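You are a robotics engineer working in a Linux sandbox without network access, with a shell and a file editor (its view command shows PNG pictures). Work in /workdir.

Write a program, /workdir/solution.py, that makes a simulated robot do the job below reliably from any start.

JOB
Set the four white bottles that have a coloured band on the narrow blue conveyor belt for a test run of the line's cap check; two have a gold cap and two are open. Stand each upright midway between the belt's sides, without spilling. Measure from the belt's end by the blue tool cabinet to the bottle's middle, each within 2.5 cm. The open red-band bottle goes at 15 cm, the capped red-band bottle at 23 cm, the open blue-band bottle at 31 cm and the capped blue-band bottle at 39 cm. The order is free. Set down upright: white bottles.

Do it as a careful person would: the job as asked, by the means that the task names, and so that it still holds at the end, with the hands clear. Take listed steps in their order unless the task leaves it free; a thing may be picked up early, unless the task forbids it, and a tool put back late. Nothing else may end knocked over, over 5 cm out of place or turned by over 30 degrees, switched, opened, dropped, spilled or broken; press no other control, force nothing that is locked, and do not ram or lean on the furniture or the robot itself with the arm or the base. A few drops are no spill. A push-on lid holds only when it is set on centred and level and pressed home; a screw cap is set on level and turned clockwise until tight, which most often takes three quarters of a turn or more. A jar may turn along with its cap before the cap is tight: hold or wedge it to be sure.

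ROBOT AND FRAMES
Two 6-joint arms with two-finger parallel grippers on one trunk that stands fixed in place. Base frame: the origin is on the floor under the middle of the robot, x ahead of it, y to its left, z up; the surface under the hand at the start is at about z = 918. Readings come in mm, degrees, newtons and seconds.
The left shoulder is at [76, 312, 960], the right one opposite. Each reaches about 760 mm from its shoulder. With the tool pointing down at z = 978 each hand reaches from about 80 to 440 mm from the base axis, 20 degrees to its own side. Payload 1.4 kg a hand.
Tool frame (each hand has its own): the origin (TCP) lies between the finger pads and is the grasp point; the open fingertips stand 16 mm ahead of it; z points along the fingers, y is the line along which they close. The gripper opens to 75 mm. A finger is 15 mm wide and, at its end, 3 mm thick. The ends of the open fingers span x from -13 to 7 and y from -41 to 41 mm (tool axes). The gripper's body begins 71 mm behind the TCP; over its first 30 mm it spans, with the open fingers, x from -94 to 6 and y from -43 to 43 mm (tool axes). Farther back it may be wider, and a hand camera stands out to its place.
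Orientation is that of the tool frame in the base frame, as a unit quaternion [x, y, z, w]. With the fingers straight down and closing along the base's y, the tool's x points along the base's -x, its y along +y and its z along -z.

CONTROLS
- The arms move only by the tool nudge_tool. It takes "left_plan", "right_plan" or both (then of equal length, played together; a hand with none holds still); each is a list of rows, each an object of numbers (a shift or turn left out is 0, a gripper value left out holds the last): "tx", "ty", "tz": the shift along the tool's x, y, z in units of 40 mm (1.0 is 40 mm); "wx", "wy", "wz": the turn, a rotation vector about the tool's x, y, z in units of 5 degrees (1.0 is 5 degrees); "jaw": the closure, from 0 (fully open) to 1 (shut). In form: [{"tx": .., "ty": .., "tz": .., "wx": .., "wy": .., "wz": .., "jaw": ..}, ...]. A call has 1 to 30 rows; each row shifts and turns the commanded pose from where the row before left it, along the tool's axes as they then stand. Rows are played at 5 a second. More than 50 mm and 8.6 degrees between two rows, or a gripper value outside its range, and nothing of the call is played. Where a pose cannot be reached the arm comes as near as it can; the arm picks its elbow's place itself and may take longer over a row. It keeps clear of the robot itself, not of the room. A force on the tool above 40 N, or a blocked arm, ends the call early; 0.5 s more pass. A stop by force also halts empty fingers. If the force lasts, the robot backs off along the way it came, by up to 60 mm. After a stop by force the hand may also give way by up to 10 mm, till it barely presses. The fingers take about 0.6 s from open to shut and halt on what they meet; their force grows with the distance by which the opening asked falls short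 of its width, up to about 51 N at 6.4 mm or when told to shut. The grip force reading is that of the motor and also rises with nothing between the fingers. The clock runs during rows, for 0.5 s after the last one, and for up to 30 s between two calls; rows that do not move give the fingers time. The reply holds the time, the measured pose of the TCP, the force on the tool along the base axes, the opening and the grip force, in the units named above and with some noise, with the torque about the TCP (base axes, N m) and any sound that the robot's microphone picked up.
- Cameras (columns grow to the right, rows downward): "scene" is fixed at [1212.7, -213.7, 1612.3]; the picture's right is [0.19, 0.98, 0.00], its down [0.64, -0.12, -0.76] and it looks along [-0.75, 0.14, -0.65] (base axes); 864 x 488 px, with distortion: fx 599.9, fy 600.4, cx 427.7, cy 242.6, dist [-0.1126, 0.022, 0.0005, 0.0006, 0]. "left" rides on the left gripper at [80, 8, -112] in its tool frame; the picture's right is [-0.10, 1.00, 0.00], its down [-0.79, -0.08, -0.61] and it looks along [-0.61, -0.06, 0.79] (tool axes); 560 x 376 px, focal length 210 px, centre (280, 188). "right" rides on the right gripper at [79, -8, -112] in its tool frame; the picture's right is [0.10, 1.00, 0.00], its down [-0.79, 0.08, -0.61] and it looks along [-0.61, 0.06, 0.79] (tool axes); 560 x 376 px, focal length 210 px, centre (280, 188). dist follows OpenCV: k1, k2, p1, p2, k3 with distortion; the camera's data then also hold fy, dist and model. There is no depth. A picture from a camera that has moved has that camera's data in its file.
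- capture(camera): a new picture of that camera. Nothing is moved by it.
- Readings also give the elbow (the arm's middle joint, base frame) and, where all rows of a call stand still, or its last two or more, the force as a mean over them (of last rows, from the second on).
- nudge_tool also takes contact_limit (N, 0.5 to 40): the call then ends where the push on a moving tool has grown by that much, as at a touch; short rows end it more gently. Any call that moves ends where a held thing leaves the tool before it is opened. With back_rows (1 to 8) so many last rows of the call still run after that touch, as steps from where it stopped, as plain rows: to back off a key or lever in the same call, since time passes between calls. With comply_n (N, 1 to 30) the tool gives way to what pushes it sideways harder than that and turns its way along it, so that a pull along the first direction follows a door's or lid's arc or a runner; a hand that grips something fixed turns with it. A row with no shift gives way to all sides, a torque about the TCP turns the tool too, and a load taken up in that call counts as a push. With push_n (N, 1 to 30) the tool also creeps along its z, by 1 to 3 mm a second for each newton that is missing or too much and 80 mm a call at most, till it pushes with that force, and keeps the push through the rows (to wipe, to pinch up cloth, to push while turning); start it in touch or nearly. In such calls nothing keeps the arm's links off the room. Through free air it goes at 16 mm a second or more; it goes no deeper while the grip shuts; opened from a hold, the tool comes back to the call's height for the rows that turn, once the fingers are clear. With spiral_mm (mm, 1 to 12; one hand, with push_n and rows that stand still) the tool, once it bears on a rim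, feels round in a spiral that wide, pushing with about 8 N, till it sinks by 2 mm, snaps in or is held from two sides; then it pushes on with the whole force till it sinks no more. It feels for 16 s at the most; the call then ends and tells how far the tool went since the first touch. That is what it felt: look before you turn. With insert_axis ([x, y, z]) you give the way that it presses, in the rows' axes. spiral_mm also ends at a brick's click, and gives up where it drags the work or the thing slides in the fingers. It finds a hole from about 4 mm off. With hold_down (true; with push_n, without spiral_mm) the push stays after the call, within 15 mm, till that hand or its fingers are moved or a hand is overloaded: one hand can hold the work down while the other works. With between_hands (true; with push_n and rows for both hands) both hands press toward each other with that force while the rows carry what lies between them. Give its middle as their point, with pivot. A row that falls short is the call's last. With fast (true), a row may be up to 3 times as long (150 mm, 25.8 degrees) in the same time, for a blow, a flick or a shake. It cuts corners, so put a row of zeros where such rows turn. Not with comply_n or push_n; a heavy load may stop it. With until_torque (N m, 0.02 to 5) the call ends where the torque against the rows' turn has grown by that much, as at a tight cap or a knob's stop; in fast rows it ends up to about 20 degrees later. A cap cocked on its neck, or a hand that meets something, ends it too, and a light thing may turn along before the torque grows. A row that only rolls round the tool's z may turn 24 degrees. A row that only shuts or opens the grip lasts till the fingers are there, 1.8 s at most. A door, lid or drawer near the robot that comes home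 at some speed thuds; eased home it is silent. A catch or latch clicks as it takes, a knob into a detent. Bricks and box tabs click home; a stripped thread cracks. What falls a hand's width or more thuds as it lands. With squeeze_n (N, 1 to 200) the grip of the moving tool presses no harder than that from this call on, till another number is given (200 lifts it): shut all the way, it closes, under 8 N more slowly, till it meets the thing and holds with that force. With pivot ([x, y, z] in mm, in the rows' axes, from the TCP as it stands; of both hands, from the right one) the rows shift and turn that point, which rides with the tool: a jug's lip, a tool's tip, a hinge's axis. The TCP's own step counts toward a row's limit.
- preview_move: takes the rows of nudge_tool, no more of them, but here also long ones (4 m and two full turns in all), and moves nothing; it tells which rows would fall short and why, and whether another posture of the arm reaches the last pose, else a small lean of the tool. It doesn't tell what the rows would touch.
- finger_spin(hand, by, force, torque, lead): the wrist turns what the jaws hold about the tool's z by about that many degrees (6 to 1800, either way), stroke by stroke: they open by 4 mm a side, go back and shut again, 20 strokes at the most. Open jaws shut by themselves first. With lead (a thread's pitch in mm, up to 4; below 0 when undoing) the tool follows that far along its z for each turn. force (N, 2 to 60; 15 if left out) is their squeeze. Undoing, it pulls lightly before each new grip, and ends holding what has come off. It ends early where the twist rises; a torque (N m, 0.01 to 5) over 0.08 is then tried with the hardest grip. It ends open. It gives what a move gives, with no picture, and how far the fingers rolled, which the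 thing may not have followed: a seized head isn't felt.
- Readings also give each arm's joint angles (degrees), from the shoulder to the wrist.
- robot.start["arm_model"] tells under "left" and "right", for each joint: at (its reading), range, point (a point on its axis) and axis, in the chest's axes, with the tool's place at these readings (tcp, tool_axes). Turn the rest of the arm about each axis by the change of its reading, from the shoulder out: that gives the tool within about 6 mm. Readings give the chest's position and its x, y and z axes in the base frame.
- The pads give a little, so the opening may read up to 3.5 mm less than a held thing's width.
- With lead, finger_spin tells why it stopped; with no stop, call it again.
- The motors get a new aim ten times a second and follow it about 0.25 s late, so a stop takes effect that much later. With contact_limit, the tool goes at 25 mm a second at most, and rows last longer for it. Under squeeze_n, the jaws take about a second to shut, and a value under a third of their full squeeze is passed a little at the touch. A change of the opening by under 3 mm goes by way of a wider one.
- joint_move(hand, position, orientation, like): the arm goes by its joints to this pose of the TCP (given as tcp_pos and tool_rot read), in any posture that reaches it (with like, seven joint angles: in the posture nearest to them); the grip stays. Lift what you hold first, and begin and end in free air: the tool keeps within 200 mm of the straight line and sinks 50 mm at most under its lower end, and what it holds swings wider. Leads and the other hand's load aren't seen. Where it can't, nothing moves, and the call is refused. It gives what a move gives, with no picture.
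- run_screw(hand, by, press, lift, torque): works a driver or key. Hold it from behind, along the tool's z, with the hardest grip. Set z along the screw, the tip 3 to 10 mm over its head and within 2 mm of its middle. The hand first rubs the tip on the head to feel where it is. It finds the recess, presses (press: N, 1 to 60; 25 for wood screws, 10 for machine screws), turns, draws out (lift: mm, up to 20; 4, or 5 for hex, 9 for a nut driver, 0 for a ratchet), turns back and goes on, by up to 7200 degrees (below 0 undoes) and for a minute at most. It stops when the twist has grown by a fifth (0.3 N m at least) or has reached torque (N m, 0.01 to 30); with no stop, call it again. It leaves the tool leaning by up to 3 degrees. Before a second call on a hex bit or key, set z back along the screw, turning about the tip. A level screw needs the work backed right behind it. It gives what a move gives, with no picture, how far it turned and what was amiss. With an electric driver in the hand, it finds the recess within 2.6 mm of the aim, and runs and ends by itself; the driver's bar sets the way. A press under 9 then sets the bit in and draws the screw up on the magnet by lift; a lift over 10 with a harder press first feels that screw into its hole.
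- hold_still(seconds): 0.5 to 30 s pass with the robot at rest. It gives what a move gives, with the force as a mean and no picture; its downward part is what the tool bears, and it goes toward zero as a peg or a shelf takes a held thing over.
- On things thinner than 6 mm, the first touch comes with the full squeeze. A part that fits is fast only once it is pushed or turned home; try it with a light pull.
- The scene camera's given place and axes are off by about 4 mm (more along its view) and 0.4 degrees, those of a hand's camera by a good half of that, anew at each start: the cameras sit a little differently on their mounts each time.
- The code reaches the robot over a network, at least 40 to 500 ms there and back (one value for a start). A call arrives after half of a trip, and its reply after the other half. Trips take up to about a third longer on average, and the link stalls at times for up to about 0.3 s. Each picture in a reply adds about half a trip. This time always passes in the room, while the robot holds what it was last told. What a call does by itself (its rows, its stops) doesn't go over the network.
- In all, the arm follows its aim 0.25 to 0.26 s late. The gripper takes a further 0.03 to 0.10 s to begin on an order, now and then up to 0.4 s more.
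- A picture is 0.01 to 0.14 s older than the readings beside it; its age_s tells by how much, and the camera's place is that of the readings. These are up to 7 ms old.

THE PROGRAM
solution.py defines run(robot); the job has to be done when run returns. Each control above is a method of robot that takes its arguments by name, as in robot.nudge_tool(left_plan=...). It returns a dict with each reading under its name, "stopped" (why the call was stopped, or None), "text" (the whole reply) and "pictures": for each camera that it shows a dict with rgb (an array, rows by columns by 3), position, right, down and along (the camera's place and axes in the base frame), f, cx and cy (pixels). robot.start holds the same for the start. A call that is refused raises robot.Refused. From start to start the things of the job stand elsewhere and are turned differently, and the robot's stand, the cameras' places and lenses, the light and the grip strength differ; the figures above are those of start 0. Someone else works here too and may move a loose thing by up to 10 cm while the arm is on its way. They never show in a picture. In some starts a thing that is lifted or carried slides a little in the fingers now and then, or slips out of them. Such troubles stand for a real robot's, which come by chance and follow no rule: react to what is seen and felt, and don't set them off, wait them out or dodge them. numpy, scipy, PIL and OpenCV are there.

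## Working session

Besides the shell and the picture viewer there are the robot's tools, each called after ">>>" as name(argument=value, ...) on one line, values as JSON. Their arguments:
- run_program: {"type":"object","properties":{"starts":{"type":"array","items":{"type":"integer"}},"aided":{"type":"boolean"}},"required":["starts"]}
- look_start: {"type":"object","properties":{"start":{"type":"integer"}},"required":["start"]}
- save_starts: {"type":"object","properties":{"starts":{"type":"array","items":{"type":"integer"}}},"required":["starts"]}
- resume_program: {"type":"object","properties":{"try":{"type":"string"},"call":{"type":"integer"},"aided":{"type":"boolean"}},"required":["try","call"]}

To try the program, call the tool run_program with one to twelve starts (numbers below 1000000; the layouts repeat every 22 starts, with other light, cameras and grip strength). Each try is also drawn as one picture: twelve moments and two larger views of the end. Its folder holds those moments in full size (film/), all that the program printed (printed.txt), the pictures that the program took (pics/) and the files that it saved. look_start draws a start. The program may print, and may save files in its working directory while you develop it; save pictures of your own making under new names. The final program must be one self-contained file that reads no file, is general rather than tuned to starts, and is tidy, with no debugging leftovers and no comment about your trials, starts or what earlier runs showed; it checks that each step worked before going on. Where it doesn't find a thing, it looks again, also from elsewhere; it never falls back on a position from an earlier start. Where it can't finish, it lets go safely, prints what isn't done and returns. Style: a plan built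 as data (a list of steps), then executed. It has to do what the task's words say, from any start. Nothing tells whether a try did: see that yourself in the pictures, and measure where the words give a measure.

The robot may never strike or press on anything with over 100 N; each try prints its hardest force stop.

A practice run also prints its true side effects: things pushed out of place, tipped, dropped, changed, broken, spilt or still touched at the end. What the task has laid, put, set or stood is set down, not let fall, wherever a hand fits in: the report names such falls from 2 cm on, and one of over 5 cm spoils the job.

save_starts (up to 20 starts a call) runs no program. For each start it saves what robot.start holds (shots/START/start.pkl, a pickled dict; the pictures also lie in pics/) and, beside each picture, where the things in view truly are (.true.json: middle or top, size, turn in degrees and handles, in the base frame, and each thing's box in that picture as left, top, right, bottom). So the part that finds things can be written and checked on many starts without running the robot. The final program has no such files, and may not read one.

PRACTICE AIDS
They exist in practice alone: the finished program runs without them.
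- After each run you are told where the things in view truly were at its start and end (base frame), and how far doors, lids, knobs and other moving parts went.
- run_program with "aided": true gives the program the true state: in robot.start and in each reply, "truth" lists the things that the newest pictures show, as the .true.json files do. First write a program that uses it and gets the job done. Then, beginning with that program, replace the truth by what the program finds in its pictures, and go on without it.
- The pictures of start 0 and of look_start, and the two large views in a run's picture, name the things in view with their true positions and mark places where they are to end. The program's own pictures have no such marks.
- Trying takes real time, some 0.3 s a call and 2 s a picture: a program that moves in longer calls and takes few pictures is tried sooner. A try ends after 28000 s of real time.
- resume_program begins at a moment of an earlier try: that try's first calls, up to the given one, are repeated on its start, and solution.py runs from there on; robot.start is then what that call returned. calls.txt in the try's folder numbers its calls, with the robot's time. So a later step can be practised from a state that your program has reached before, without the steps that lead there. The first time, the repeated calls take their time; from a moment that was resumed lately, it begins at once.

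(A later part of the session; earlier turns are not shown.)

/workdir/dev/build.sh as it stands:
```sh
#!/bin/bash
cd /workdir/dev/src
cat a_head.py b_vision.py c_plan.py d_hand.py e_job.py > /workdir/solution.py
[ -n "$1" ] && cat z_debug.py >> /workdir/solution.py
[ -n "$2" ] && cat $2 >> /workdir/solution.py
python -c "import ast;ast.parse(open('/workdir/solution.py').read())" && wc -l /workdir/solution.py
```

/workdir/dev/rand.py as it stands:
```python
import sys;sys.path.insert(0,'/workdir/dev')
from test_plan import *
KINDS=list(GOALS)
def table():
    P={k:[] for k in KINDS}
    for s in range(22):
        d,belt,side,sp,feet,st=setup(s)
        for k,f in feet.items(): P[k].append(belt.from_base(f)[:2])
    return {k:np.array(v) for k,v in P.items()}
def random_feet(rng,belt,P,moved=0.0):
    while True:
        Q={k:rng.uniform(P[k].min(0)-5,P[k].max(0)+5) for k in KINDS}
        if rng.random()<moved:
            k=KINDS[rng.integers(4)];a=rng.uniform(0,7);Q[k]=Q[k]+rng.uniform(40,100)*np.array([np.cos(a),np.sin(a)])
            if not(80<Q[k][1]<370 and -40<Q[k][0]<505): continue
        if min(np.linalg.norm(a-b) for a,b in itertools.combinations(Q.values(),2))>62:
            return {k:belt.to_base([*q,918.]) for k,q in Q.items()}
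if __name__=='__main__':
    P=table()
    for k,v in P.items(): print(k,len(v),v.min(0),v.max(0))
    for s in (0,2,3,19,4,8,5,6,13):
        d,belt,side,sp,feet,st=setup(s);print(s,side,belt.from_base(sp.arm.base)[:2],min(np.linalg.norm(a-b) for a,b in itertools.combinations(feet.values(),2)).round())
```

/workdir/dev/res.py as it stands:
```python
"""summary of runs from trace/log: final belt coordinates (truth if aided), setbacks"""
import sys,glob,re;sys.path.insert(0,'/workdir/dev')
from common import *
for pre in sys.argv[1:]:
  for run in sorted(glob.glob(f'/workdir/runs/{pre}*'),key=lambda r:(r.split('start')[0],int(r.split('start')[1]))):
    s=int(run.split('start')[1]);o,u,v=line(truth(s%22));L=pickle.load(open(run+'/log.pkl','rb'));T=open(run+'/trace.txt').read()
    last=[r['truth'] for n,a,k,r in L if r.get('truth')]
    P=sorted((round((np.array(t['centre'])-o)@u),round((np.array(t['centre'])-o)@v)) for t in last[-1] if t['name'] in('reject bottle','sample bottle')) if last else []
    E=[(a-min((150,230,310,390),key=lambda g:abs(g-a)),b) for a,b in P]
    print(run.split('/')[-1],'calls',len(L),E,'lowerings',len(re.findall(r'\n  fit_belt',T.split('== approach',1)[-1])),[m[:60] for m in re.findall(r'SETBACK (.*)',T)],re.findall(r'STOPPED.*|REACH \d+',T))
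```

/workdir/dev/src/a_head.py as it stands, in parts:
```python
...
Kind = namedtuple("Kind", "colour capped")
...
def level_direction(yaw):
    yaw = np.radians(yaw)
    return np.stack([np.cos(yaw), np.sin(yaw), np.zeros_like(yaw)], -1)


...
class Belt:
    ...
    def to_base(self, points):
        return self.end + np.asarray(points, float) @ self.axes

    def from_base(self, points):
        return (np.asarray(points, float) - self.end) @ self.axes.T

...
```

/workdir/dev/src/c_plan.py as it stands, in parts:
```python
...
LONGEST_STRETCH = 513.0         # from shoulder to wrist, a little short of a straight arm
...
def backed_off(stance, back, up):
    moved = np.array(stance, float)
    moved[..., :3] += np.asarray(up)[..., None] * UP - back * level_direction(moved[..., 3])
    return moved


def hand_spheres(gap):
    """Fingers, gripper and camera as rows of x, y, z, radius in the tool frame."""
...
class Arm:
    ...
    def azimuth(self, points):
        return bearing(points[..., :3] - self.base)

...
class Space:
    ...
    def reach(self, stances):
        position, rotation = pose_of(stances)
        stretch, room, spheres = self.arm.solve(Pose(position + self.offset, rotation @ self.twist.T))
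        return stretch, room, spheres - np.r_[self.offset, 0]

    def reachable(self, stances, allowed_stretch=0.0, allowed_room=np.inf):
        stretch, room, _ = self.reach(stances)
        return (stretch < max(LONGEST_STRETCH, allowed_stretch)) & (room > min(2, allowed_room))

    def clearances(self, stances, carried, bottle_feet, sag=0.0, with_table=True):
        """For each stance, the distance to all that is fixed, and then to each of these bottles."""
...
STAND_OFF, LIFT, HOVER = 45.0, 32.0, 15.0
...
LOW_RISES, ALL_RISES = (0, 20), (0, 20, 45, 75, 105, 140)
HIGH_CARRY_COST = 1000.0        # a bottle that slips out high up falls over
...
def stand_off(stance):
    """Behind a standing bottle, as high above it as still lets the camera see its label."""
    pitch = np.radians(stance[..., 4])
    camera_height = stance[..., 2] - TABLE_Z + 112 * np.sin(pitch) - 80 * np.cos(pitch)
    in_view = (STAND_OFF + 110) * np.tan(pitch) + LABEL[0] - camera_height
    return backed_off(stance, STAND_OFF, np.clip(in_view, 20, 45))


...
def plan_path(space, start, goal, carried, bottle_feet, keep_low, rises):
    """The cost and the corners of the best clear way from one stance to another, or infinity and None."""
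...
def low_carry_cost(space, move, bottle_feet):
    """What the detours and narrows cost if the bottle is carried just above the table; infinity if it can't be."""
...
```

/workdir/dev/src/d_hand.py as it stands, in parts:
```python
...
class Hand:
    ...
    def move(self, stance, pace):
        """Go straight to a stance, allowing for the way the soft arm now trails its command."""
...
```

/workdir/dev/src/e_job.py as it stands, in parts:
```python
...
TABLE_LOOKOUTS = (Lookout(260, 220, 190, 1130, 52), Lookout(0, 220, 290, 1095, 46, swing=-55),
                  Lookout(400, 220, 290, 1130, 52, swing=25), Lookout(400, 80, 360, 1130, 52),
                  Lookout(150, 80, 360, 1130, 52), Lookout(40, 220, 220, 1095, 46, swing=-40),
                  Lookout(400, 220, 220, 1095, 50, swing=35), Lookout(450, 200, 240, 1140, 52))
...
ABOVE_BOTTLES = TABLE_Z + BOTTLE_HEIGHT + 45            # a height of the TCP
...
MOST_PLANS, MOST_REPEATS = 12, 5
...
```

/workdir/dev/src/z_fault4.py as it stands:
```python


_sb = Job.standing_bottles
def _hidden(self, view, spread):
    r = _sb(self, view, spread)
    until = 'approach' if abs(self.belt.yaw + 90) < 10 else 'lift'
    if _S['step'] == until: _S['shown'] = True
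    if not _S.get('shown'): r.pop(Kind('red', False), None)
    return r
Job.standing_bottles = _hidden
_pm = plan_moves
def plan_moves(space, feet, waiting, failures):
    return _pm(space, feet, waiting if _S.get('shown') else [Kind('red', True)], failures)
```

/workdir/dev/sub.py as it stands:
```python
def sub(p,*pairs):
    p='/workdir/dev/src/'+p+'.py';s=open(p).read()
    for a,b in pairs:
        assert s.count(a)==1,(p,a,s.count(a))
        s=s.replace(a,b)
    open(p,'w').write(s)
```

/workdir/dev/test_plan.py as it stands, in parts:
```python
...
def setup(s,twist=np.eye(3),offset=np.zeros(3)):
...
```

```bash
cd /workdir; python dev/res.py 028; for s in 3 6; do echo "=== $s"; awk '/== approach/{n++} n==2{exit} n>=1{print}' runs/028_start$s/trace.txt | grep -vE "^(view|locate|standing_bottles S)" | cut -c1-190; done
```

```text
028_start3 calls 280 [(-1, 1), (-1, 0), (-3, 2), (2, 3)] lowerings 5 ['there is no clear way'] ['REACH 4']
028_start6 calls 300 [(-3, 0), (-5, 3), (-3, 1), (-2, -1)] lowerings 5 ['the capped red-band bottle has slid in the fingers'] []
=== 3
== approach rc (50, 3) [ 374.  -206.8  968.   -53.    40. ] [ 681.7 -229.3  970.     6.5   40. ] [228.   0. 920.]
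standing_bottles H rc [201.9 307.4 918.4] q0.8 g1.0 d0.9 e[-2.1  0.4  0.7] | bc [267.  277.3 917.9] q0.9 g1.0 d1.1 e[-2.  -0.7  0.2] | bo [402.2 107.4 919.1] q0.9 g0.0 d1.8 e[-0.8 -2.6  1.4]
!! SETBACK there is no clear way
== find_belt
== free_hand
== find_bottles
drive #45 t63.4 at [ 323.9  412.8 1138.1] [-5.7 51.1] lag [ 0.7 -1.6  3.4] [ 0.6 -0.9  0.5] gap 75.0
drive #46 t65.2 at [ 278.9  429.4 1130. ] [ 6.2 52. ] lag [-0.8 -1.6  3.4] [ 0.2 -0.9 -0.1] gap 75.0
standing_bottles H rc [201.2 308.  918.8] q0.9 g1.0 d1.3 e[-2.8  1.   1.1] | bo [402.1 106.3 917.7] q0.9 g0.0 d1.8 e[-0.9 -3.7  0. ] | bc [266.5 278.9 918.8] q0.9 g1.0 d1.3 e[-2.5  0.9  1.1]
drive #49 t68.8 at [ 187.7  407.4 1103.6] [-7.9 49.4] lag [ 0.1  2.3 -1.8] [-0.3  0.1 -0.6] gap 75.0
drive #50 t71.2 at [ 124.3  384.7 1096.6] [-18.6  46.2] lag [-0.5  0.4 -0.2] [-0.1  0.3 -0.1] gap 75.0
standing_bottles H ro [162.6 246.6 912. ] q0.9 g0.0 d0.8 e[-7.4  6.6 -5.7] | rc [197.1 313.9 911.5] q0.8 g1.0 d0.7 e[-6.9  6.9 -6.2] | bc [262.6 285.2 912.1] q0.9 g1.0 d0.8 e[-6.4  7.2 -5.6]
== find_end
=== 6
== approach rc (50, 3) [ 503.1 -249.7  968.     6.5   35. ] [ 678.4 -499.6  970.   -17.9   35. ] [228.  -0. 920.]
drive #40 t69.2 at [ 402.7  339.7 1118.6] [-22.1  49.6] lag [-0.1  2.   0.8] [-0.2  0.1  0. ] gap 74.8
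drive #41 t71.5 at [ 328.9  338.9 1091.3] [-9.7 47.9] lag [ 2.1  1.1 -0. ] [0.1 0.2 0.4] gap 74.8
drive #42 t74.2 at [ 228.1  341.  1057.3] [ 6.5 45.2] lag [ 2.   0.6 -1.7] [0.3 0.4 0.1] gap 74.8
standing_bottles H rc [172.7 304.4 919. ] q1.0 g1.0 d0.5 e[-1.4  4.6  1.3] | ro [154.  242.5 918.6] q0.9 g0.0 d0.6 e[-2.4  4.2  0.9]
drive #45 t77.9 at [ 215.9  329.7 1030.3] [ 6.3 39.4] lag [ 1.1 -1.3 -1.8] [ 0.2  0.6 -0. ] gap 74.8
drive #46 t79.8 at [ 206.7  328.8 1012.9] [ 6.6 35.1] lag [ 0.1  0.1 -1.8] [ 0.1  0.8 -0.1] gap 74.8
== grasp
standing_bottles H rc [175.5 301.1 920.2] q1.0 g1.0 d0.2 e[1.5 1.3 2.5] | ro [157.1 239.1 920.1] q0.9 g0.0 d0.2 e[0.8 0.8 2.4]
drive #49 t84.4 at [178.4 303.4 969.5] [ 6.6 35. ] lag [ 2.8  3.3 -3.3] [-0.1  0.8 -0.1] gap 74.8
standing_bottles H rc [176.9 299.5 918.2] q0.9 g1.0 d0.1 e[ 2.9 -0.3  0.5] | ro [158.8 237.6 918.3] q0.8 g0.1 d0.1 e[ 2.4 -0.7  0.6]
drive #52 t88.0 at [173.5 299.6 968.6] [ 6.5 34.9] lag [ 2.5  4.7 -2.7] [-0.2  0.6  0. ] gap 74.8
standing_bottles H rc [176.4 300.1 918.3] q0.9 g1.0 d0.1 e[2.3 0.3 0.6] | ro [157.9 238.3 918.2] q0.7 g0.2 d0.1 e[ 1.6 -0.   0.5]
shut gap 33.2
== lift
drive #56 t95.8 at [172.8 298.5 986.5] [ 6.9 36.7] lag [  2.1   3.8 -16.5] [-0.2  2.3 -0.1] gap 33.2 foot [177.  299.8 936.3]
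check_grip foot_t [45.4 -3.1 25.3] h 51.8 pitch 34.1 axis [2.6 0.6] at [180.2 300.2 935. ] e[3.4 1.8 0.3] tilt2
standing_bottles H 
== carry
drive #59 t100.8 at [ 187.5  309.4 1011.2] [-10.3  34.3] lag [  1.2   2.3 -11.8] [-0.1  1.8 -0.8] gap 32.7 foot [193.3 311.2 959.5]
check_grip foot_t [45.  -3.2 25.8] h 51.7 pitch 34.0 axis [0.1 1.4] at [193.3 309.9 959.6] e[ 0.8  1.6 -0.1] tilt2
standing_bottles H 
drive #62 t105.7 at [ 221.8  234.  1008.4] [-12.8  34.8] lag [ 3.1  7.3 -9.9] [ 0.1  1.9 -0.3] gap 32.7 foot [226.6 236.3 956.8]
check_grip foot_t [46.1 -2.8 28.4] h 54.0 pitch 35.7 axis [-0.9 -0.6] at [225.3 235.6 954.3] e[ 1.1 -1.3 -0.4] tilt2
standing_bottles H ro [157.5 237.5 917.3] q1.0 g0.0 d0.1 e[ 1.2 -0.8 -0.4]
drive #65 t110.5 at [ 220.3  154.8 1013.5] [-14.2  33.3] lag [-0.1  5.4 -2.9] [-0.2  0.7  0.1] gap 27.3 foot [223.2 154.9 959.3]
check_grip foot_t [78.7 -4.3 53. ] h 95.0 pitch 33.9 axis [-0.3  0.1] at [222.7 152.7 918.5] e[ 4.1  0.6 -0.2]
standing_bottles H ro [159.1 239.1 918.2] q0.8 g0.0 d0.1 e[2.7 0.8 0.5]
!! SETBACK the capped red-band bottle has slid in the fingers
== find_belt
== free_hand
drive #69 t116.7 at [ 239.3  185.7 1034.5] [-14.   32.5] lag [-2.7 -2.3 -1.7] [-0.4 -0.3  0.3] gap 56.4
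drive #70 t119.2 at [ 240.8  188.6 1079.3] [-13.9  33.4] lag [-1.1  0.7 -6.4] [-0.5  0.6  0.2] gap 56.4
== find_bottles
drive #72 t123.6 at [ 290.3  256.9 1101.8] [-12.7  37.7] lag [-2.3 -1.3  1.1] [ 0.  -0.7  0. ] gap 75.3
drive #73 t126.1 at [ 342.3  329.2 1109.2] [-10.8  44.4] lag [-2.  -1.5  0.3] [ 0.1 -0.9  0. ] gap 75.3
drive #74 t128.8 at [ 410.9  423.7 1128.4] [-8.2 52.8] lag [-0.5 -0.9 -1.2] [ 0.  -0.  -0.3] gap 75.3
standing_bottles H ro [153.3 237.  915.9] q0.9 g0.0 d1.7 e[-3.1 -1.3 -1.8] | rc [216.8 150.6 916.3] q0.9 g1.0 d1.9 e[-1.7 -1.5 -1.4] | bo [403.3 237.5 915.9] q0.9 g0.0 d1.3 e[-0.6 -0.7 -1.8]
== find_end
```

```bash
cd /workdir; cat > dev/rand3.py <<'EOF'
import sys;sys.path.insert(0,'/workdir/dev')
from rand import *
exec(''.join(open(f'/workdir/dev/src/{n}.py').read() for n in('d_hand','e_job')))
from multiprocessing import Pool
P=table()
def lookout(sp,belt,l):
    yaw=sp.arm.azimuth(belt.to_base([l.u,l.v,0]));x,y,_=sp.arm.base+l.radius*level_direction(yaw);return np.array([x,y,l.height,yaw+l.swing,l.pitch])
def one(i):
    rng=np.random.default_rng(i);s=i%22
    d,belt,side,sp,feet,st=setup(s)
    feet=random_feet(rng,belt,P,float(sys.argv[2]));f0={k:belt.from_base(f)[:2].round() for k,f in feet.items()}
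    moves=plan_moves(sp,feet,list(feet),Counter())
    out=[]
    for m in moves:
        obst=list(feet.values());res=[]
        for l in (TABLE_LOOKOUTS[0],TABLE_LOOKOUTS[1],TABLE_LOOKOUTS[2]):
            here=lookout(sp,belt,l);code=''
            for j,(back,pitch) in enumerate(((70, np.clip(m.pick[4] + 10, 38, 55)), (STAND_OFF, m.pick[4]))):
                above = np.r_[backed_off(m.pick, back, 0)[:2], ABOVE_BOTTLES, m.pick[3], pitch]
                if sp.reachable(above,LONGEST_STRETCH+6) and sp.clearances(above,hand_spheres(75),obst).min()>3:
                    code=str(j)
                    if plan_path(sp,here,above,hand_spheres(75),obst,False,ALL_RISES)[1] is None: code+='X'
                    here=above;break
            else: code='n'
            if plan_path(sp,here,stand_off(m.pick),hand_spheres(58),obst,False,ALL_RISES)[1] is None: code+='Y'
            res.append(code)
        out.append((m.kind.colour[0]+'oc'[m.kind.capped],m.grip[:2],round(m.pick[3]-sp.arm.azimuth(m.pick)),float(m.pick[4]),round(np.hypot(*(m.pick[:2]-sp.arm.base[:2]))),tuple(res)))
        feet[m.kind]=belt.to_base(m.spot)
    return i,s,f0,out
if __name__=='__main__':
    with Pool(2) as p: R=p.map(one,range(int(sys.argv[1])),chunksize=2)
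    print(Counter(o[-1] for r in R for o in r[3]));print(Counter(len(r[3]) for r in R));print(sorted(Counter(abs(round(o[2],-1)) for r in R for o in r[3]).items()))
    for i,s,f0,out in R:
        for o in out:
            if any(c!='0' and c!='1' for c in o[-1]): print(i,s,o)
EOF
export OMP_NUM_THREADS=1 OPENBLAS_NUM_THREADS=1; time python dev/rand3.py 176 0.5
```

```text
Counter({('0', '0', '0'): 690, ('1', '1', '1'): 8, ('n', 'n', 'n'): 4, ('nY', 'nY', 'nY'): 1})
Counter({4: 175, 3: 1})
[(0, 408), (10, 87), (20, 87), (30, 55), (40, 20), (50, 30), (60, 11), (70, 5)]
36 14 ('rc', (50, 3), -70, 35.0, 355, ('n', 'n', 'n'))
54 10 ('bo', (50, 3), -70, 30.0, 440, ('n', 'n', 'n'))
84 18 ('rc', (50, 3), -70, 32.5, 365, ('n', 'n', 'n'))
119 9 ('bc', (50, 3), 70, 35.0, 392, ('nY', 'nY', 'nY'))
166 12 ('rc', (50, 3), 70, 40.0, 380, ('n', 'n', 'n'))
real	5m48.406s
user	11m24.171s
sys	0m3.036s
```

```bash
cd /workdir; cat > dev/t10.py <<'EOF'
import sys;sys.path.insert(0,'/workdir/dev');sys.argv=['',1,0.5]
from rand3 import *
def case(i):
    if i<0:
        d,belt,side,sp,feet,st=setup(3);feet.pop(Kind('red',False));return sp,belt,feet,plan_moves(sp,feet,[Kind('red',True)],Counter())
    rng=np.random.default_rng(i);d,belt,side,sp,feet,st=setup(i%22);feet=random_feet(rng,belt,P,0.5)
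    return sp,belt,feet,plan_moves(sp,feet,list(feet),Counter())
for i in (-1,36,54,84,119,166):
    sp,belt,feet,moves=case(i)
    for m in moves:
        az=sp.arm.azimuth(m.pick);sw=m.pick[3]-az
        if abs(sw)>55:
            obst=list(feet.values());print(i,m.kind,round(sw),m.pick[4],'room',sp.reach(np.array([m.pick,stand_off(m.pick)]))[1],'z',stand_off(m.pick)[2].round())
            for back,share,dp in((45,1,0),(45,0.85,0),(45,0.75,0),(45,0.6,0),(70,0.75,0),(45,1,-8),(45,1,-15)):
                above=np.r_[backed_off(m.pick,back,0)[:2],ABOVE_BOTTLES,az+share*sw,m.pick[4]+dp]
                print('   ',back,share,dp,'room',sp.reach(above)[1].round(),'clr',sp.clearances(above,hand_spheres(75),obst).min().round(),[np.isfinite(plan_path(sp,lookout(sp,belt,l),above,hand_spheres(75),obst,False,ALL_RISES)[0]).item() for l in TABLE_LOOKOUTS[:3]],plan_path(sp,above,stand_off(m.pick),hand_spheres(58),obst,False,ALL_RISES)[0].round() if np.isfinite(plan_path(sp,above,stand_off(m.pick),hand_spheres(58),obst,False,ALL_RISES)[0]) else None)
        feet[m.kind]=belt.to_base(m.spot)
EOF
export OMP_NUM_THREADS=1 OPENBLAS_NUM_THREADS=1; time python dev/t10.py
```

```text
-1 Kind(colour='red', capped=True) -70 40.0 room [24.  4.] z 1013.0
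    45 1 0 room -7.0 clr 44.0 [False, False, False] 97.0
    45 0.85 0 room 6.0 clr 40.0 [True, True, True] 123.0
    45 0.75 0 room 15.0 clr 38.0 [True, True, True] 150.0
    45 0.6 0 room 27.0 clr 34.0 [True, True, True] 170.0
    70 0.75 0 room 9.0 clr 50.0 [True, True, True] 110.0
    45 1 -8 room -11.0 clr 44.0 [False, False, False] 102.0
    45 1 -15 room -16.0 clr 45.0 [False, False, False] 115.0
36 Kind(colour='red', capped=True) -70 35.0 room [25.  3.] z 1013.0
    45 1 0 room -8.0 clr 41.0 [False, False, False] 97.0
    45 0.85 0 room 9.0 clr 40.0 [True, True, True] 123.0
    45 0.75 0 room 20.0 clr 38.0 [True, True, True] 150.0
    45 0.6 0 room 35.0 clr 35.0 [True, True, True] 169.0
    70 0.75 0 room 13.0 clr 50.0 [True, True, True] 109.0
    45 1 -8 room -12.0 clr 42.0 [False, False, False] 103.0
    45 1 -15 room -19.0 clr 43.0 [False, False, False] 115.0
54 Kind(colour='blue', capped=False) -70 30.0 room [25.  2.] z 1013.0
    45 1 0 room -11.0 clr 45.0 [False, False, False] 94.0
    45 0.85 0 room 15.0 clr 41.0 [True, True, True] 120.0
    45 0.75 0 room 30.0 clr 38.0 [True, True, True] 133.0
    45 0.6 0 room 38.0 clr 35.0 [True, True, True] 165.0
    70 0.75 0 room 23.0 clr 50.0 [True, True, True] 107.0
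    45 1 -8 room -14.0 clr 45.0 [False, False, False] 100.0
    45 1 -15 room -21.0 clr 46.0 [False, False, False] 112.0
84 Kind(colour='red', capped=True) -70 32.5 room [25.  2.] z 1013.0
    45 1 0 room -8.0 clr 44.0 [False, False, False] 95.0
    45 0.85 0 room 10.0 clr 41.0 [True, True, True] 121.0
    45 0.75 0 room 23.0 clr 38.0 [True, True, True] 147.0
    45 0.6 0 room 28.0 clr 35.0 [True, True, True] 166.0
    70 0.75 0 room 15.0 clr 50.0 [True, True, True] 108.0
    45 1 -8 room -14.0 clr 45.0 [False, False, False] 101.0
    45 1 -15 room -22.0 clr 46.0 [False, False, False] 113.0
119 Kind(colour='blue', capped=True) 70 35.0 room [25.  4.] z 1013.0
    45 1 0 room -7.0 clr 18.0 [False, False, False] 186.0
    45 0.85 0 room 12.0 clr 4.0 [True, True, True] 387.0
    45 0.75 0 room 23.0 clr 4.0 [True, True, True] 500.0
    45 0.6 0 room 38.0 clr 17.0 [True, True, True] None
    70 0.75 0 room 17.0 clr -14.0 [True, True, True] 843.0
    45 1 -8 room -10.0 clr 19.0 [False, False, False] 194.0
    45 1 -15 room -16.0 clr 14.0 [False, False, False] 237.0
166 Kind(colour='red', capped=True) 70 40.0 room [25.  5.] z 1013.0
    45 1 0 room -6.0 clr 44.0 [False, False, False] 97.0
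    45 0.85 0 room 10.0 clr 40.0 [True, True, True] 123.0
    45 0.75 0 room 19.0 clr 38.0 [True, True, True] 150.0
    45 0.6 0 room 32.0 clr 34.0 [True, True, True] 170.0
    70 0.75 0 room 14.0 clr 50.0 [True, True, True] 110.0
    45 1 -8 room -8.0 clr 44.0 [False, False, False] 102.0
    45 1 -15 room -12.0 clr 45.0 [False, False, False] 115.0
real	0m51.542s
user	0m51.046s
sys	0m0.160s
```

```bash
cd /workdir/dev; python - <<'EOF'
from sub import sub
sub('e_job',
('''        for back, pitch in ((70, np.clip(move.pick[4] + 10, 38, 55)), (STAND_OFF, move.pick[4])):
            above = np.r_[backed_off(move.pick, back, 0)[:2], ABOVE_BOTTLES, move.pick[3], pitch]
''','''        yaw, pitch = move.pick[3:]
        less_swung = 0.8 * yaw + 0.2 * self.hand.arm.azimuth(move.pick)
        for back, *pointing in ((70, yaw, np.clip(pitch + 10, 38, 55)), (STAND_OFF, yaw, pitch),
                                (STAND_OFF, less_swung, pitch)):
            above = np.r_[backed_off(move.pick, back, 0)[:2], ABOVE_BOTTLES, pointing]
'''))
EOF
cat >> src/z_fault4.py <<'EOF'
EOF
sed -i "s/until = 'approach' if abs(self.belt.yaw + 90) < 10 else 'lift'/until = 'approach' if self.belt.end[1] > -20 and self.belt.end[1] < 20 else 'lift'/" src/z_fault4.py; ./build.sh dbg z_fault4.py
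cd /workdir; python - <<'EOF'
import sys;sys.path.insert(0,'dev')
from test_plan import *
# which layouts have the open red bottle blocking the low way of the capped red one?
for s in range(22):
    d,belt,side,sp,feet,st=setup(s);ro=feet.pop(Kind('red',False))
    m=plan_moves(sp,feet,[Kind('red',True)],Counter())
    if m:
        m=m[0];o=[f for k,f in feet.items() if k!=m.kind]
        print(s,round(m.pick[3]-sp.arm.azimuth(m.pick)),'hand',sp.clearances(np.array([m.pick,stand_off(m.pick)]),hand_spheres(75),[ro])[:,1].round(),'carry',round(low_carry_cost(sp,m,o),0),low_carry_cost(sp,m,o+[ro]))
EOF
```

```text
1433 /workdir/solution.py
0 -70 hand [ 94. 119.] carry 6.0 82.51943717064424
1 -10 hand [ 64. 108.] carry 11.0 271.8123225634966
2 -70 hand [111. 130.] carry 41.0 48.54598483775932
3 -70 hand [ 6. 32.] carry 10.0 inf
4 -20 hand [119. 144.] carry 1.0 0.6224899889498232
5 0 hand [ 75. 115.] carry 114.0 158.3643711651913
6 0 hand [12. 57.] carry 1.0 99.1527034752035
7 -10 hand [139. 183.] carry 8.0 164.12534548115266
8 -70 hand [57. 73.] carry 9.0 18.104377704415086
9 -10 hand [ 98. 129.] carry 2.0 2.4635618332758042
10 0 hand [103. 147.] carry 2.0 3.402229035610901
11 -60 hand [85. 74.] carry 7.0 7.2460225622363055
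12 0 hand [142. 187.] carry 3.0 89.07960144813775
13 0 hand [126. 141.] carry 1.0 2.9388896374290994
14 10 hand [127. 172.] carry 2.0 8.272387256446422
15 -10 hand [164. 209.] carry 7.0 29.324497391654617
16 0 hand [159. 203.] carry 2.0 2.0001965954421905
17 -70 hand [100. 104.] carry 7.0 7.211415660493145
18 0 hand [ 76. 119.] carry 4.0 5.27126319054878
19 0 hand [141. 182.] carry 2.0 2.273935605976618
20 -40 hand [ 76. 100.] carry 1.0 1.399349606080314
21 -10 hand [135. 180.] carry 2.0 inf
```

```bash
cd /workdir/dev; sed -i "s/    until = .*/    until = 'approach' if any(distance(f, np.array([373., -204.])) < 15 for f in self.feet.values()) else 'lift'/" src/z_fault4.py; python - <<'EOF'
import sys;sys.path.insert(0,'/workdir/dev')
from test_plan import *
print(setup(21)[4])
EOF
./build.sh dbg z_fault4.py
```

```text
{Kind(colour='blue', capped=False): array([ 417., -501.,  918.]), Kind(colour='blue', capped=True): array([ 374., -311.,  918.]), Kind(colour='red', capped=True): array([ 324., -222.,  918.]), Kind(colour='red', capped=False): array([ 495., -185.,  918.])}
1433 /workdir/solution.py
```

>>> run_program(starts=[3,21], aided=true)

```text
start 3: the program ran to its end; ended at 507 s after 362 calls; force stops 0; side effects: none; picture: runs/029_start3/film.png
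truly, at the start (base frame, mm): sample bottle middle [570.0, -403.0, 964.0], turned -22.0 degrees; belt's tail end top [680.0, -290.0, 920.0], turned -180.0 degrees; sample bottle middle [402.0, -269.0, 964.0], turned -52.0 degrees; reject bottle middle [373.0, -204.0, 964.0], turned -50.0 degrees; reject bottle middle [440.0, -170.0, 964.0], turned -85.0 degrees; inspection lamp switch middle [500.0, -562.0, 951.0], turned to 0.0 degrees (shut 0.0, open 90.0); microfibre cloth middle [549.0, 499.0, 893.0]; gold cap middle [402.0, -269.0, 1007.0], turned -52.0 degrees; gold cap middle [373.0, -204.0, 1007.0], turned -50.0 degrees
truly, at the end (base frame, mm): sample bottle middle [681.0, -308.0, 966.0], turned 2.0 degrees; belt's tail end top [680.0, -290.0, 920.0], turned -180.0 degrees; sample bottle middle [680.0, -390.0, 966.0], turned -126.0 degrees; reject bottle middle [678.0, -229.0, 966.0], turned -65.0 degrees; reject bottle middle [683.0, -148.0, 966.0], turned -124.0 degrees; microfibre cloth middle [549.0, 499.0, 893.0]; inspection lamp switch middle [500.0, -562.0, 951.0], turned to 0.0 degrees (shut 0.0, open 90.0); stop gate middle [622.0, -456.0, 981.0], turned to 0.0 degrees (shut 0.0, open 90.0)
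truly, parts that move: inspection lamp switch turns from 0 (shut) to 90 (open) degrees: 0 at the start, 0 to 0 on the way, 0 at the end; stop gate turns from 0 (shut) to 90 (open) degrees: 0 at the start, 0 to 0 on the way, 0 at the end; direction switch turns from 0 (shut) to 90 (open) degrees: 0 at the start, 0 to 0 on the way, 0 at the end; speed dial turns from 0 (shut) to 90 (open) degrees: 45 at the start, 45 to 45 on the way, 45 at the end; main switch turns from 0 (shut) to 90 (open) degrees: 90 at the start, 90 to 90 on the way, 90 at the end; jog button slides from 0 (shut) to 4 (open) mm: -0 at the start, -0 to -0 on the way, -0 at the end; counter reset button slides from 0 (shut) to 4 (open) mm: -0 at the start, -0 to -0 on the way, -0 at the end; stop button slides from 0 (shut) to 4 (open) mm: -0 at the start, -0 to -0 on the way, -0 at the end
Looking again, as something has come in the way of the capped red-band bottle.
Looking again, as the move was stopped (stopped in row 5 (right hand): the held thing left the tool; the commanded pose is now the measured one).
Looking again, as the move was stopped (stopped in row 10 (right hand): the held thing left the tool; the commanded pose is now the measured one).
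Done: the open red-band bottle at 15 cm.
Done: the capped red-band bottle at 23 cm.
Done: the open blue-band bottle at 31 cm.
Done: the capped blue-band bottle at 39 cm.
calls 362 cpu 42

start 21: the program ran to its end; ended at 613 s after 400 calls; force stops 0; side effects: none; picture: runs/029_start21/film.png
truly, at the start (base frame, mm): sample bottle middle [417.0, -501.0, 964.0], turned -17.0 degrees; belt's tail end top [680.0, -290.0, 920.0], turned -180.0 degrees; sample bottle middle [374.0, -311.0, 964.0], turned 119.0 degrees; reject bottle middle [324.0, -222.0, 964.0], turned -53.0 degrees; reject bottle middle [495.0, -185.0, 964.0], turned 116.0 degrees; gold cap middle [374.0, -311.0, 1007.0], turned 119.0 degrees; gold cap middle [324.0, -222.0, 1007.0], turned -53.0 degrees; stop gate middle [622.0, -456.0, 981.0], turned to 0.0 degrees (shut 0.0, open 90.0); inspection lamp switch middle [500.0, -562.0, 951.0], turned to 0.0 degrees (shut 0.0, open 90.0); direction switch middle [805.0, -335.0, 986.0], turned to 0.0 degrees (shut 0.0, open 90.0); speed dial middle [805.0, -425.0, 986.0], turned to 45.0 degrees (shut 0.0, open 90.0); microfibre cloth middle [549.0, 499.0, 893.0]; main switch middle [805.0, -60.0, 985.0], turned to 90.0 degrees (shut 0.0, open 90.0); jog button middle [893.0, -305.0, 982.0], slid to -0.0 (shut 0.0, open 4.0); counter reset button middle [893.0, -240.0, 982.0], slid to -0.0 (shut 0.0, open 4.0); stop button middle [893.0, -370.0, 982.0], slid to -0.0 (shut 0.0, open 4.0)
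truly, at the end (base frame, mm): sample bottle middle [678.0, -310.0, 966.0], turned 50.0 degrees; belt's tail end top [680.0, -290.0, 920.0], turned -180.0 degrees; sample bottle middle [678.0, -391.0, 966.0], turned 71.0 degrees; reject bottle middle [679.0, -230.0, 966.0], turned -73.0 degrees; reject bottle middle [679.0, -147.0, 966.0], turned 115.0 degrees; microfibre cloth middle [549.0, 499.0, 893.0]; inspection lamp switch middle [500.0, -562.0, 951.0], turned to 0.0 degrees (shut 0.0, open 90.0); stop gate middle [622.0, -456.0, 981.0], turned to 0.0 degrees (shut 0.0, open 90.0); gold cap middle [679.0, -230.0, 1009.0], turned -73.0 degrees
truly, parts that move: stop gate turns from 0 (shut) to 90 (open) degrees: 0 at the start, 0 to 0 on the way, 0 at the end; inspection lamp switch turns from 0 (shut) to 90 (open) degrees: 0 at the start, 0 to 0 on the way, 0 at the end; direction switch turns from 0 (shut) to 90 (open) degrees: 0 at the start, 0 to 0 on the way, 0 at the end; speed dial turns from 0 (shut) to 90 (open) degrees: 45 at the start, 45 to 45 on the way, 45 at the end; main switch turns from 0 (shut) to 90 (open) degrees: 90 at the start, 90 to 90 on the way, 90 at the end; jog button slides from 0 (shut) to 4 (open) mm: -0 at the start, -0 to -0 on the way, -0 at the end; counter reset button slides from 0 (shut) to 4 (open) mm: -0 at the start, -0 to -0 on the way, -0 at the end; stop button slides from 0 (shut) to 4 (open) mm: -0 at the start, -0 to -0 on the way, -0 at the end
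Looking again, as there is no clear way.
Looking again, as the capped blue-band bottle has slid in the fingers.
Looking again, as the capped blue-band bottle has slid in the fingers.
Looking again, as the open blue-band bottle has slid in the fingers.
Done: the open red-band bottle at 15 cm.
Done: the capped red-band bottle at 23 cm.
Done: the open blue-band bottle at 31 cm.
Done: the capped blue-band bottle at 39 cm.
calls 400 cpu 48
```

```bash
cd /workdir; python dev/res.py 029; for s in 3 21; do echo "=== $s"; grep -E "^(== approach|!!|  STOPPED|check_grip|shut|== free_hand|== set_down)" runs/029_start$s/trace.txt | cut -c1-150 | awk '/^check_grip/{last2=last; last=$0; next} /^(!!)/{print last2; print last} {print} /^shut/{last="";last2=""}' ; done
```

```text
029_start3 calls 362 [(-2, -3), (-1, 2), (-2, -1), (0, 0)] lowerings 5 ['something has come in the way of the capped red-band bottle', 'the move was stopped (stopped in row 5 (right hand): the hel', 'the move was stopped (stopped in row 10 (right hand): the he'] ['REACH 4', 'STOPPED 194 stopped in row 5 (right hand): the held thing left the tool; the commanded pose is now the measured one', 'STOPPED 237 stopped in row 10 (right hand): the held thing left the tool; the commanded pose is now the measured one']
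029_start21 calls 400 [(-3, 1), (0, 1), (0, 2), (1, 2)] lowerings 4 ['there is no clear way', 'the capped blue-band bottle has slid in the fingers', 'the capped blue-band bottle has slid in the fingers', 'the open blue-band bottle has slid in the fingers'] []
=== 3
== free_hand
== approach rc (50, 3) [ 373.9 -206.8  968.   -53.    40. ] [ 681.7 -229.3  970.     6.5   40. ] [228.   0. 920.]


!! SETBACK something has come in the way of the capped red-band bottle
== free_hand
== approach bc (85, 0) [ 401.4 -269.4 1003.    35.1   27.5] [ 678.6 -389.7 1005.   -38.2   27.5] [388.   0. 920.]
shut gap 27.6
== set_down
== free_hand
== approach rc (50, 3) [ 375.  -203.5  968.    17.    40. ] [ 681.7 -229.3  970.     6.5   40. ] [228.   0. 920.]
shut gap 33.8
== set_down
== free_hand
== approach bo (59, 2) [ 571.1 -404.3  977.   -21.5   35. ] [ 680.6 -309.7  979.    -0.9   35. ] [308.   0. 920.]
shut gap 33.1
  STOPPED 194 stopped in row 5 (right hand): the held thing left the tool; the commanded pose is now the measured one

check_grip foot_t [50.8 -1.3 31.4] h 59.7 pitch 34.7 axis [ 3.3 -0.6] at [404.8 119.7 930. ] e[-0.2  2.7  0.3] tilt3
!! SETBACK the move was stopped (stopped in row 5 (right hand): the held thing left the tool; the commanded pose is now the measured one)
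== free_hand
== approach bo (59, 2) [ 566.6 -402.8  977.   -11.5   30. ] [ 680.6 -309.5  979.     5.1   30. ] [308.   0. 920.]
shut gap 34.4
  STOPPED 237 stopped in row 10 (right hand): the held thing left the tool; the commanded pose is now the measured one
check_grip foot_t [54.1 -1.4 26.8] h 60.3 pitch 29.3 axis [ 3.6 -0.7] at [401.4 121.7 929.7] e[-0.6  2.7  1. ] tilt3
check_grip foot_t [54.3 -1.1 26.4] h 60.3 pitch 29.3 axis [2.3 0. ] at [353.6 112.4 943.8] e[-1.4  1.4 -0.9] tilt2
!! SETBACK the move was stopped (stopped in row 10 (right hand): the held thing left the tool; the commanded pose is now the measured one)
== free_hand
== approach bo (50, 3) [ 600.9 -345.3  968.    -4.8   32.5] [ 681.6 -309.7  970.    -0.9   32.5] [308.   0. 920.]
shut gap 33.2
== set_down
== free_hand
== approach ro (59, 2) [ 441.3 -169.7  977.    18.9   30. ] [ 680.7 -150.2  979.   -16.3   30. ] [148.   0. 920.]
shut gap 33.4
== set_down
== free_hand
== free_hand
=== 21
== free_hand
== approach rc (50, 3) [ 327.  -214.1  968.    17.8   40. ] [ 681.6 -222.   970.     7.1   40. ] [228.   0. 920.]
shut gap 32.7

check_grip foot_t [39.2  1.  28.4] h 48.3 pitch 39.3 axis [2.4 0.7] at [219.9 360.3 940.5] e[-0.1  0.3 -0.2] tilt2
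!! SETBACK there is no clear way
== free_hand
== approach bc (59, 2) [ 375.9 -303.5  977.     9.3   35. ] [ 680.1 -383.5  979.   -31.6   35. ] [388.   0. 920.]
shut gap 32.9
check_grip foot_t [47.8  1.3 30.2] h 56.5 pitch 34.4 axis [ 3.1 -0.5] at [308.7 313.8 936.2] e[-0.3  0.8  0.5] tilt3
check_grip foot_t [79.1  2.  35.9] h 85.4 pitch 35.0 axis [ 0.2 -0.1] at [311.6 259.7 916.9] e[-1.4 -1.3 -1.8]
!! SETBACK the capped blue-band bottle has slid in the fingers
== free_hand
== approach bc (59, 2) [ 420.8 -306.1  977.    -1.    35. ] [ 680.1 -383.5  979.   -31.6   35. ] [388.   0. 920.]
shut gap 33.1

check_grip foot_t [72.7  1.9 40.2] h 82.6 pitch 35.3 axis [0.6 0.1] at [311.1 269.6 918.2] e[-0.9 -0.4 -0.5]
!! SETBACK the capped blue-band bottle has slid in the fingers
== free_hand
== approach bc (85, 0) [ 409.2 -304.7 1003.    -0.8   27.5] [ 678.4 -382.4 1005.   -37.6   27.5] [388.   0. 920.]
shut gap 26.8
== set_down
== free_hand
== approach ro (50, 3) [ 497.  -176.6  968.    35.6   32.5] [ 681.  -140.5  970.    38.3   32.5] [148.   0. 920.]
shut gap 33.4
== set_down
== free_hand
== approach rc (50, 3) [ 321.  -208.5  968.    39.1   30. ] [ 681.4 -221.4  970.    19.1   30. ] [228.   0. 920.]
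shut gap 33.9
== set_down
== free_hand
== approach bo (59, 2) [ 417.2 -495.1  977.   -68.5   25. ] [ 680.5 -302.4  979.    -0.2   25. ] [308.   0. 920.]
shut gap 34.4

check_grip foot_t [70.7 11.3 28.6] h 76.9 pitch 26.3 axis [-7.7 -3. ] at [490.5 254.2 923. ] e[-4.5 -7.8  0.3] tilt8
!! SETBACK the open blue-band bottle has slid in the fingers
== free_hand
== approach bo (59, 2) [ 423.8 -486.9  977.   -67.    27.5] [ 680.5 -302.2  979.     5.8   27.5] [308.   0. 920.]
shut gap 34.1
== set_down
== free_hand
== free_hand
```

View /workdir/runs/029_start21/film.png

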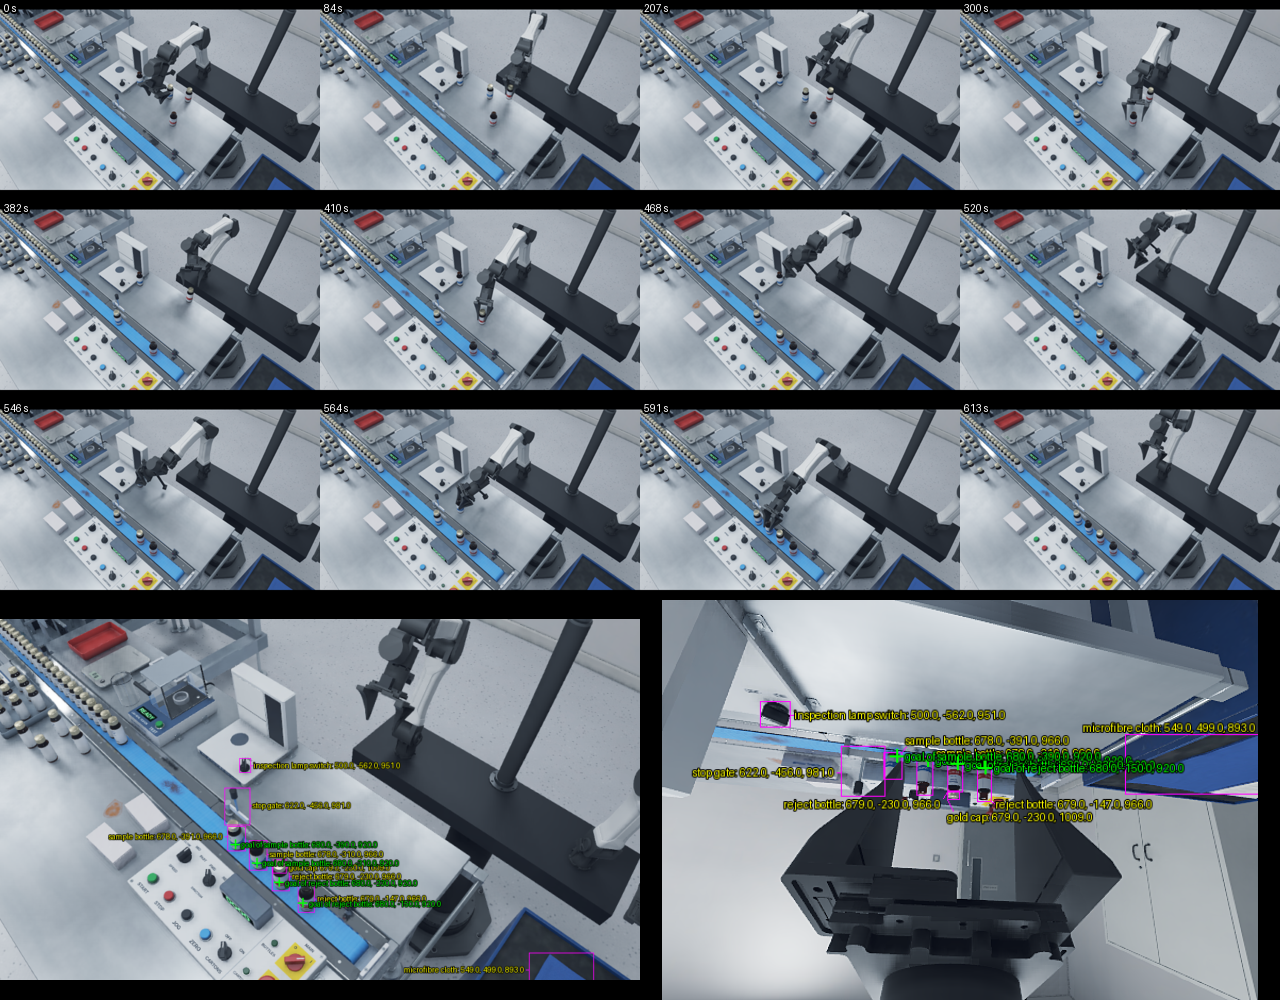

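```bash
cd /workdir/dev; python - <<'EOF'
from sub import sub
sub('c_plan',
('''    effort = lengths.sum(1) + 6 * keep_low * (ways[..., 2].max(1) - max(start[2], goal[2]))
''','''    rise = ways[..., 2].max(1) - max(start[2], goal[2])
    effort = lengths.sum(1) + keep_low * (6 * rise + HIGH_CARRY_COST * (rise > LOW_RISES[-1] + 1))
'''),
('150 * max(failures[kind, grip] - 1, 0)','150 * max(failures[kind, grip] - 2, 0)'))
sub('e_job',('MOST_PLANS, MOST_REPEATS = 12, 5','MOST_PLANS, MOST_REPEATS = 20, 6'))
EOF
./build.sh dbg
```

```text
1421 /workdir/solution.py
```

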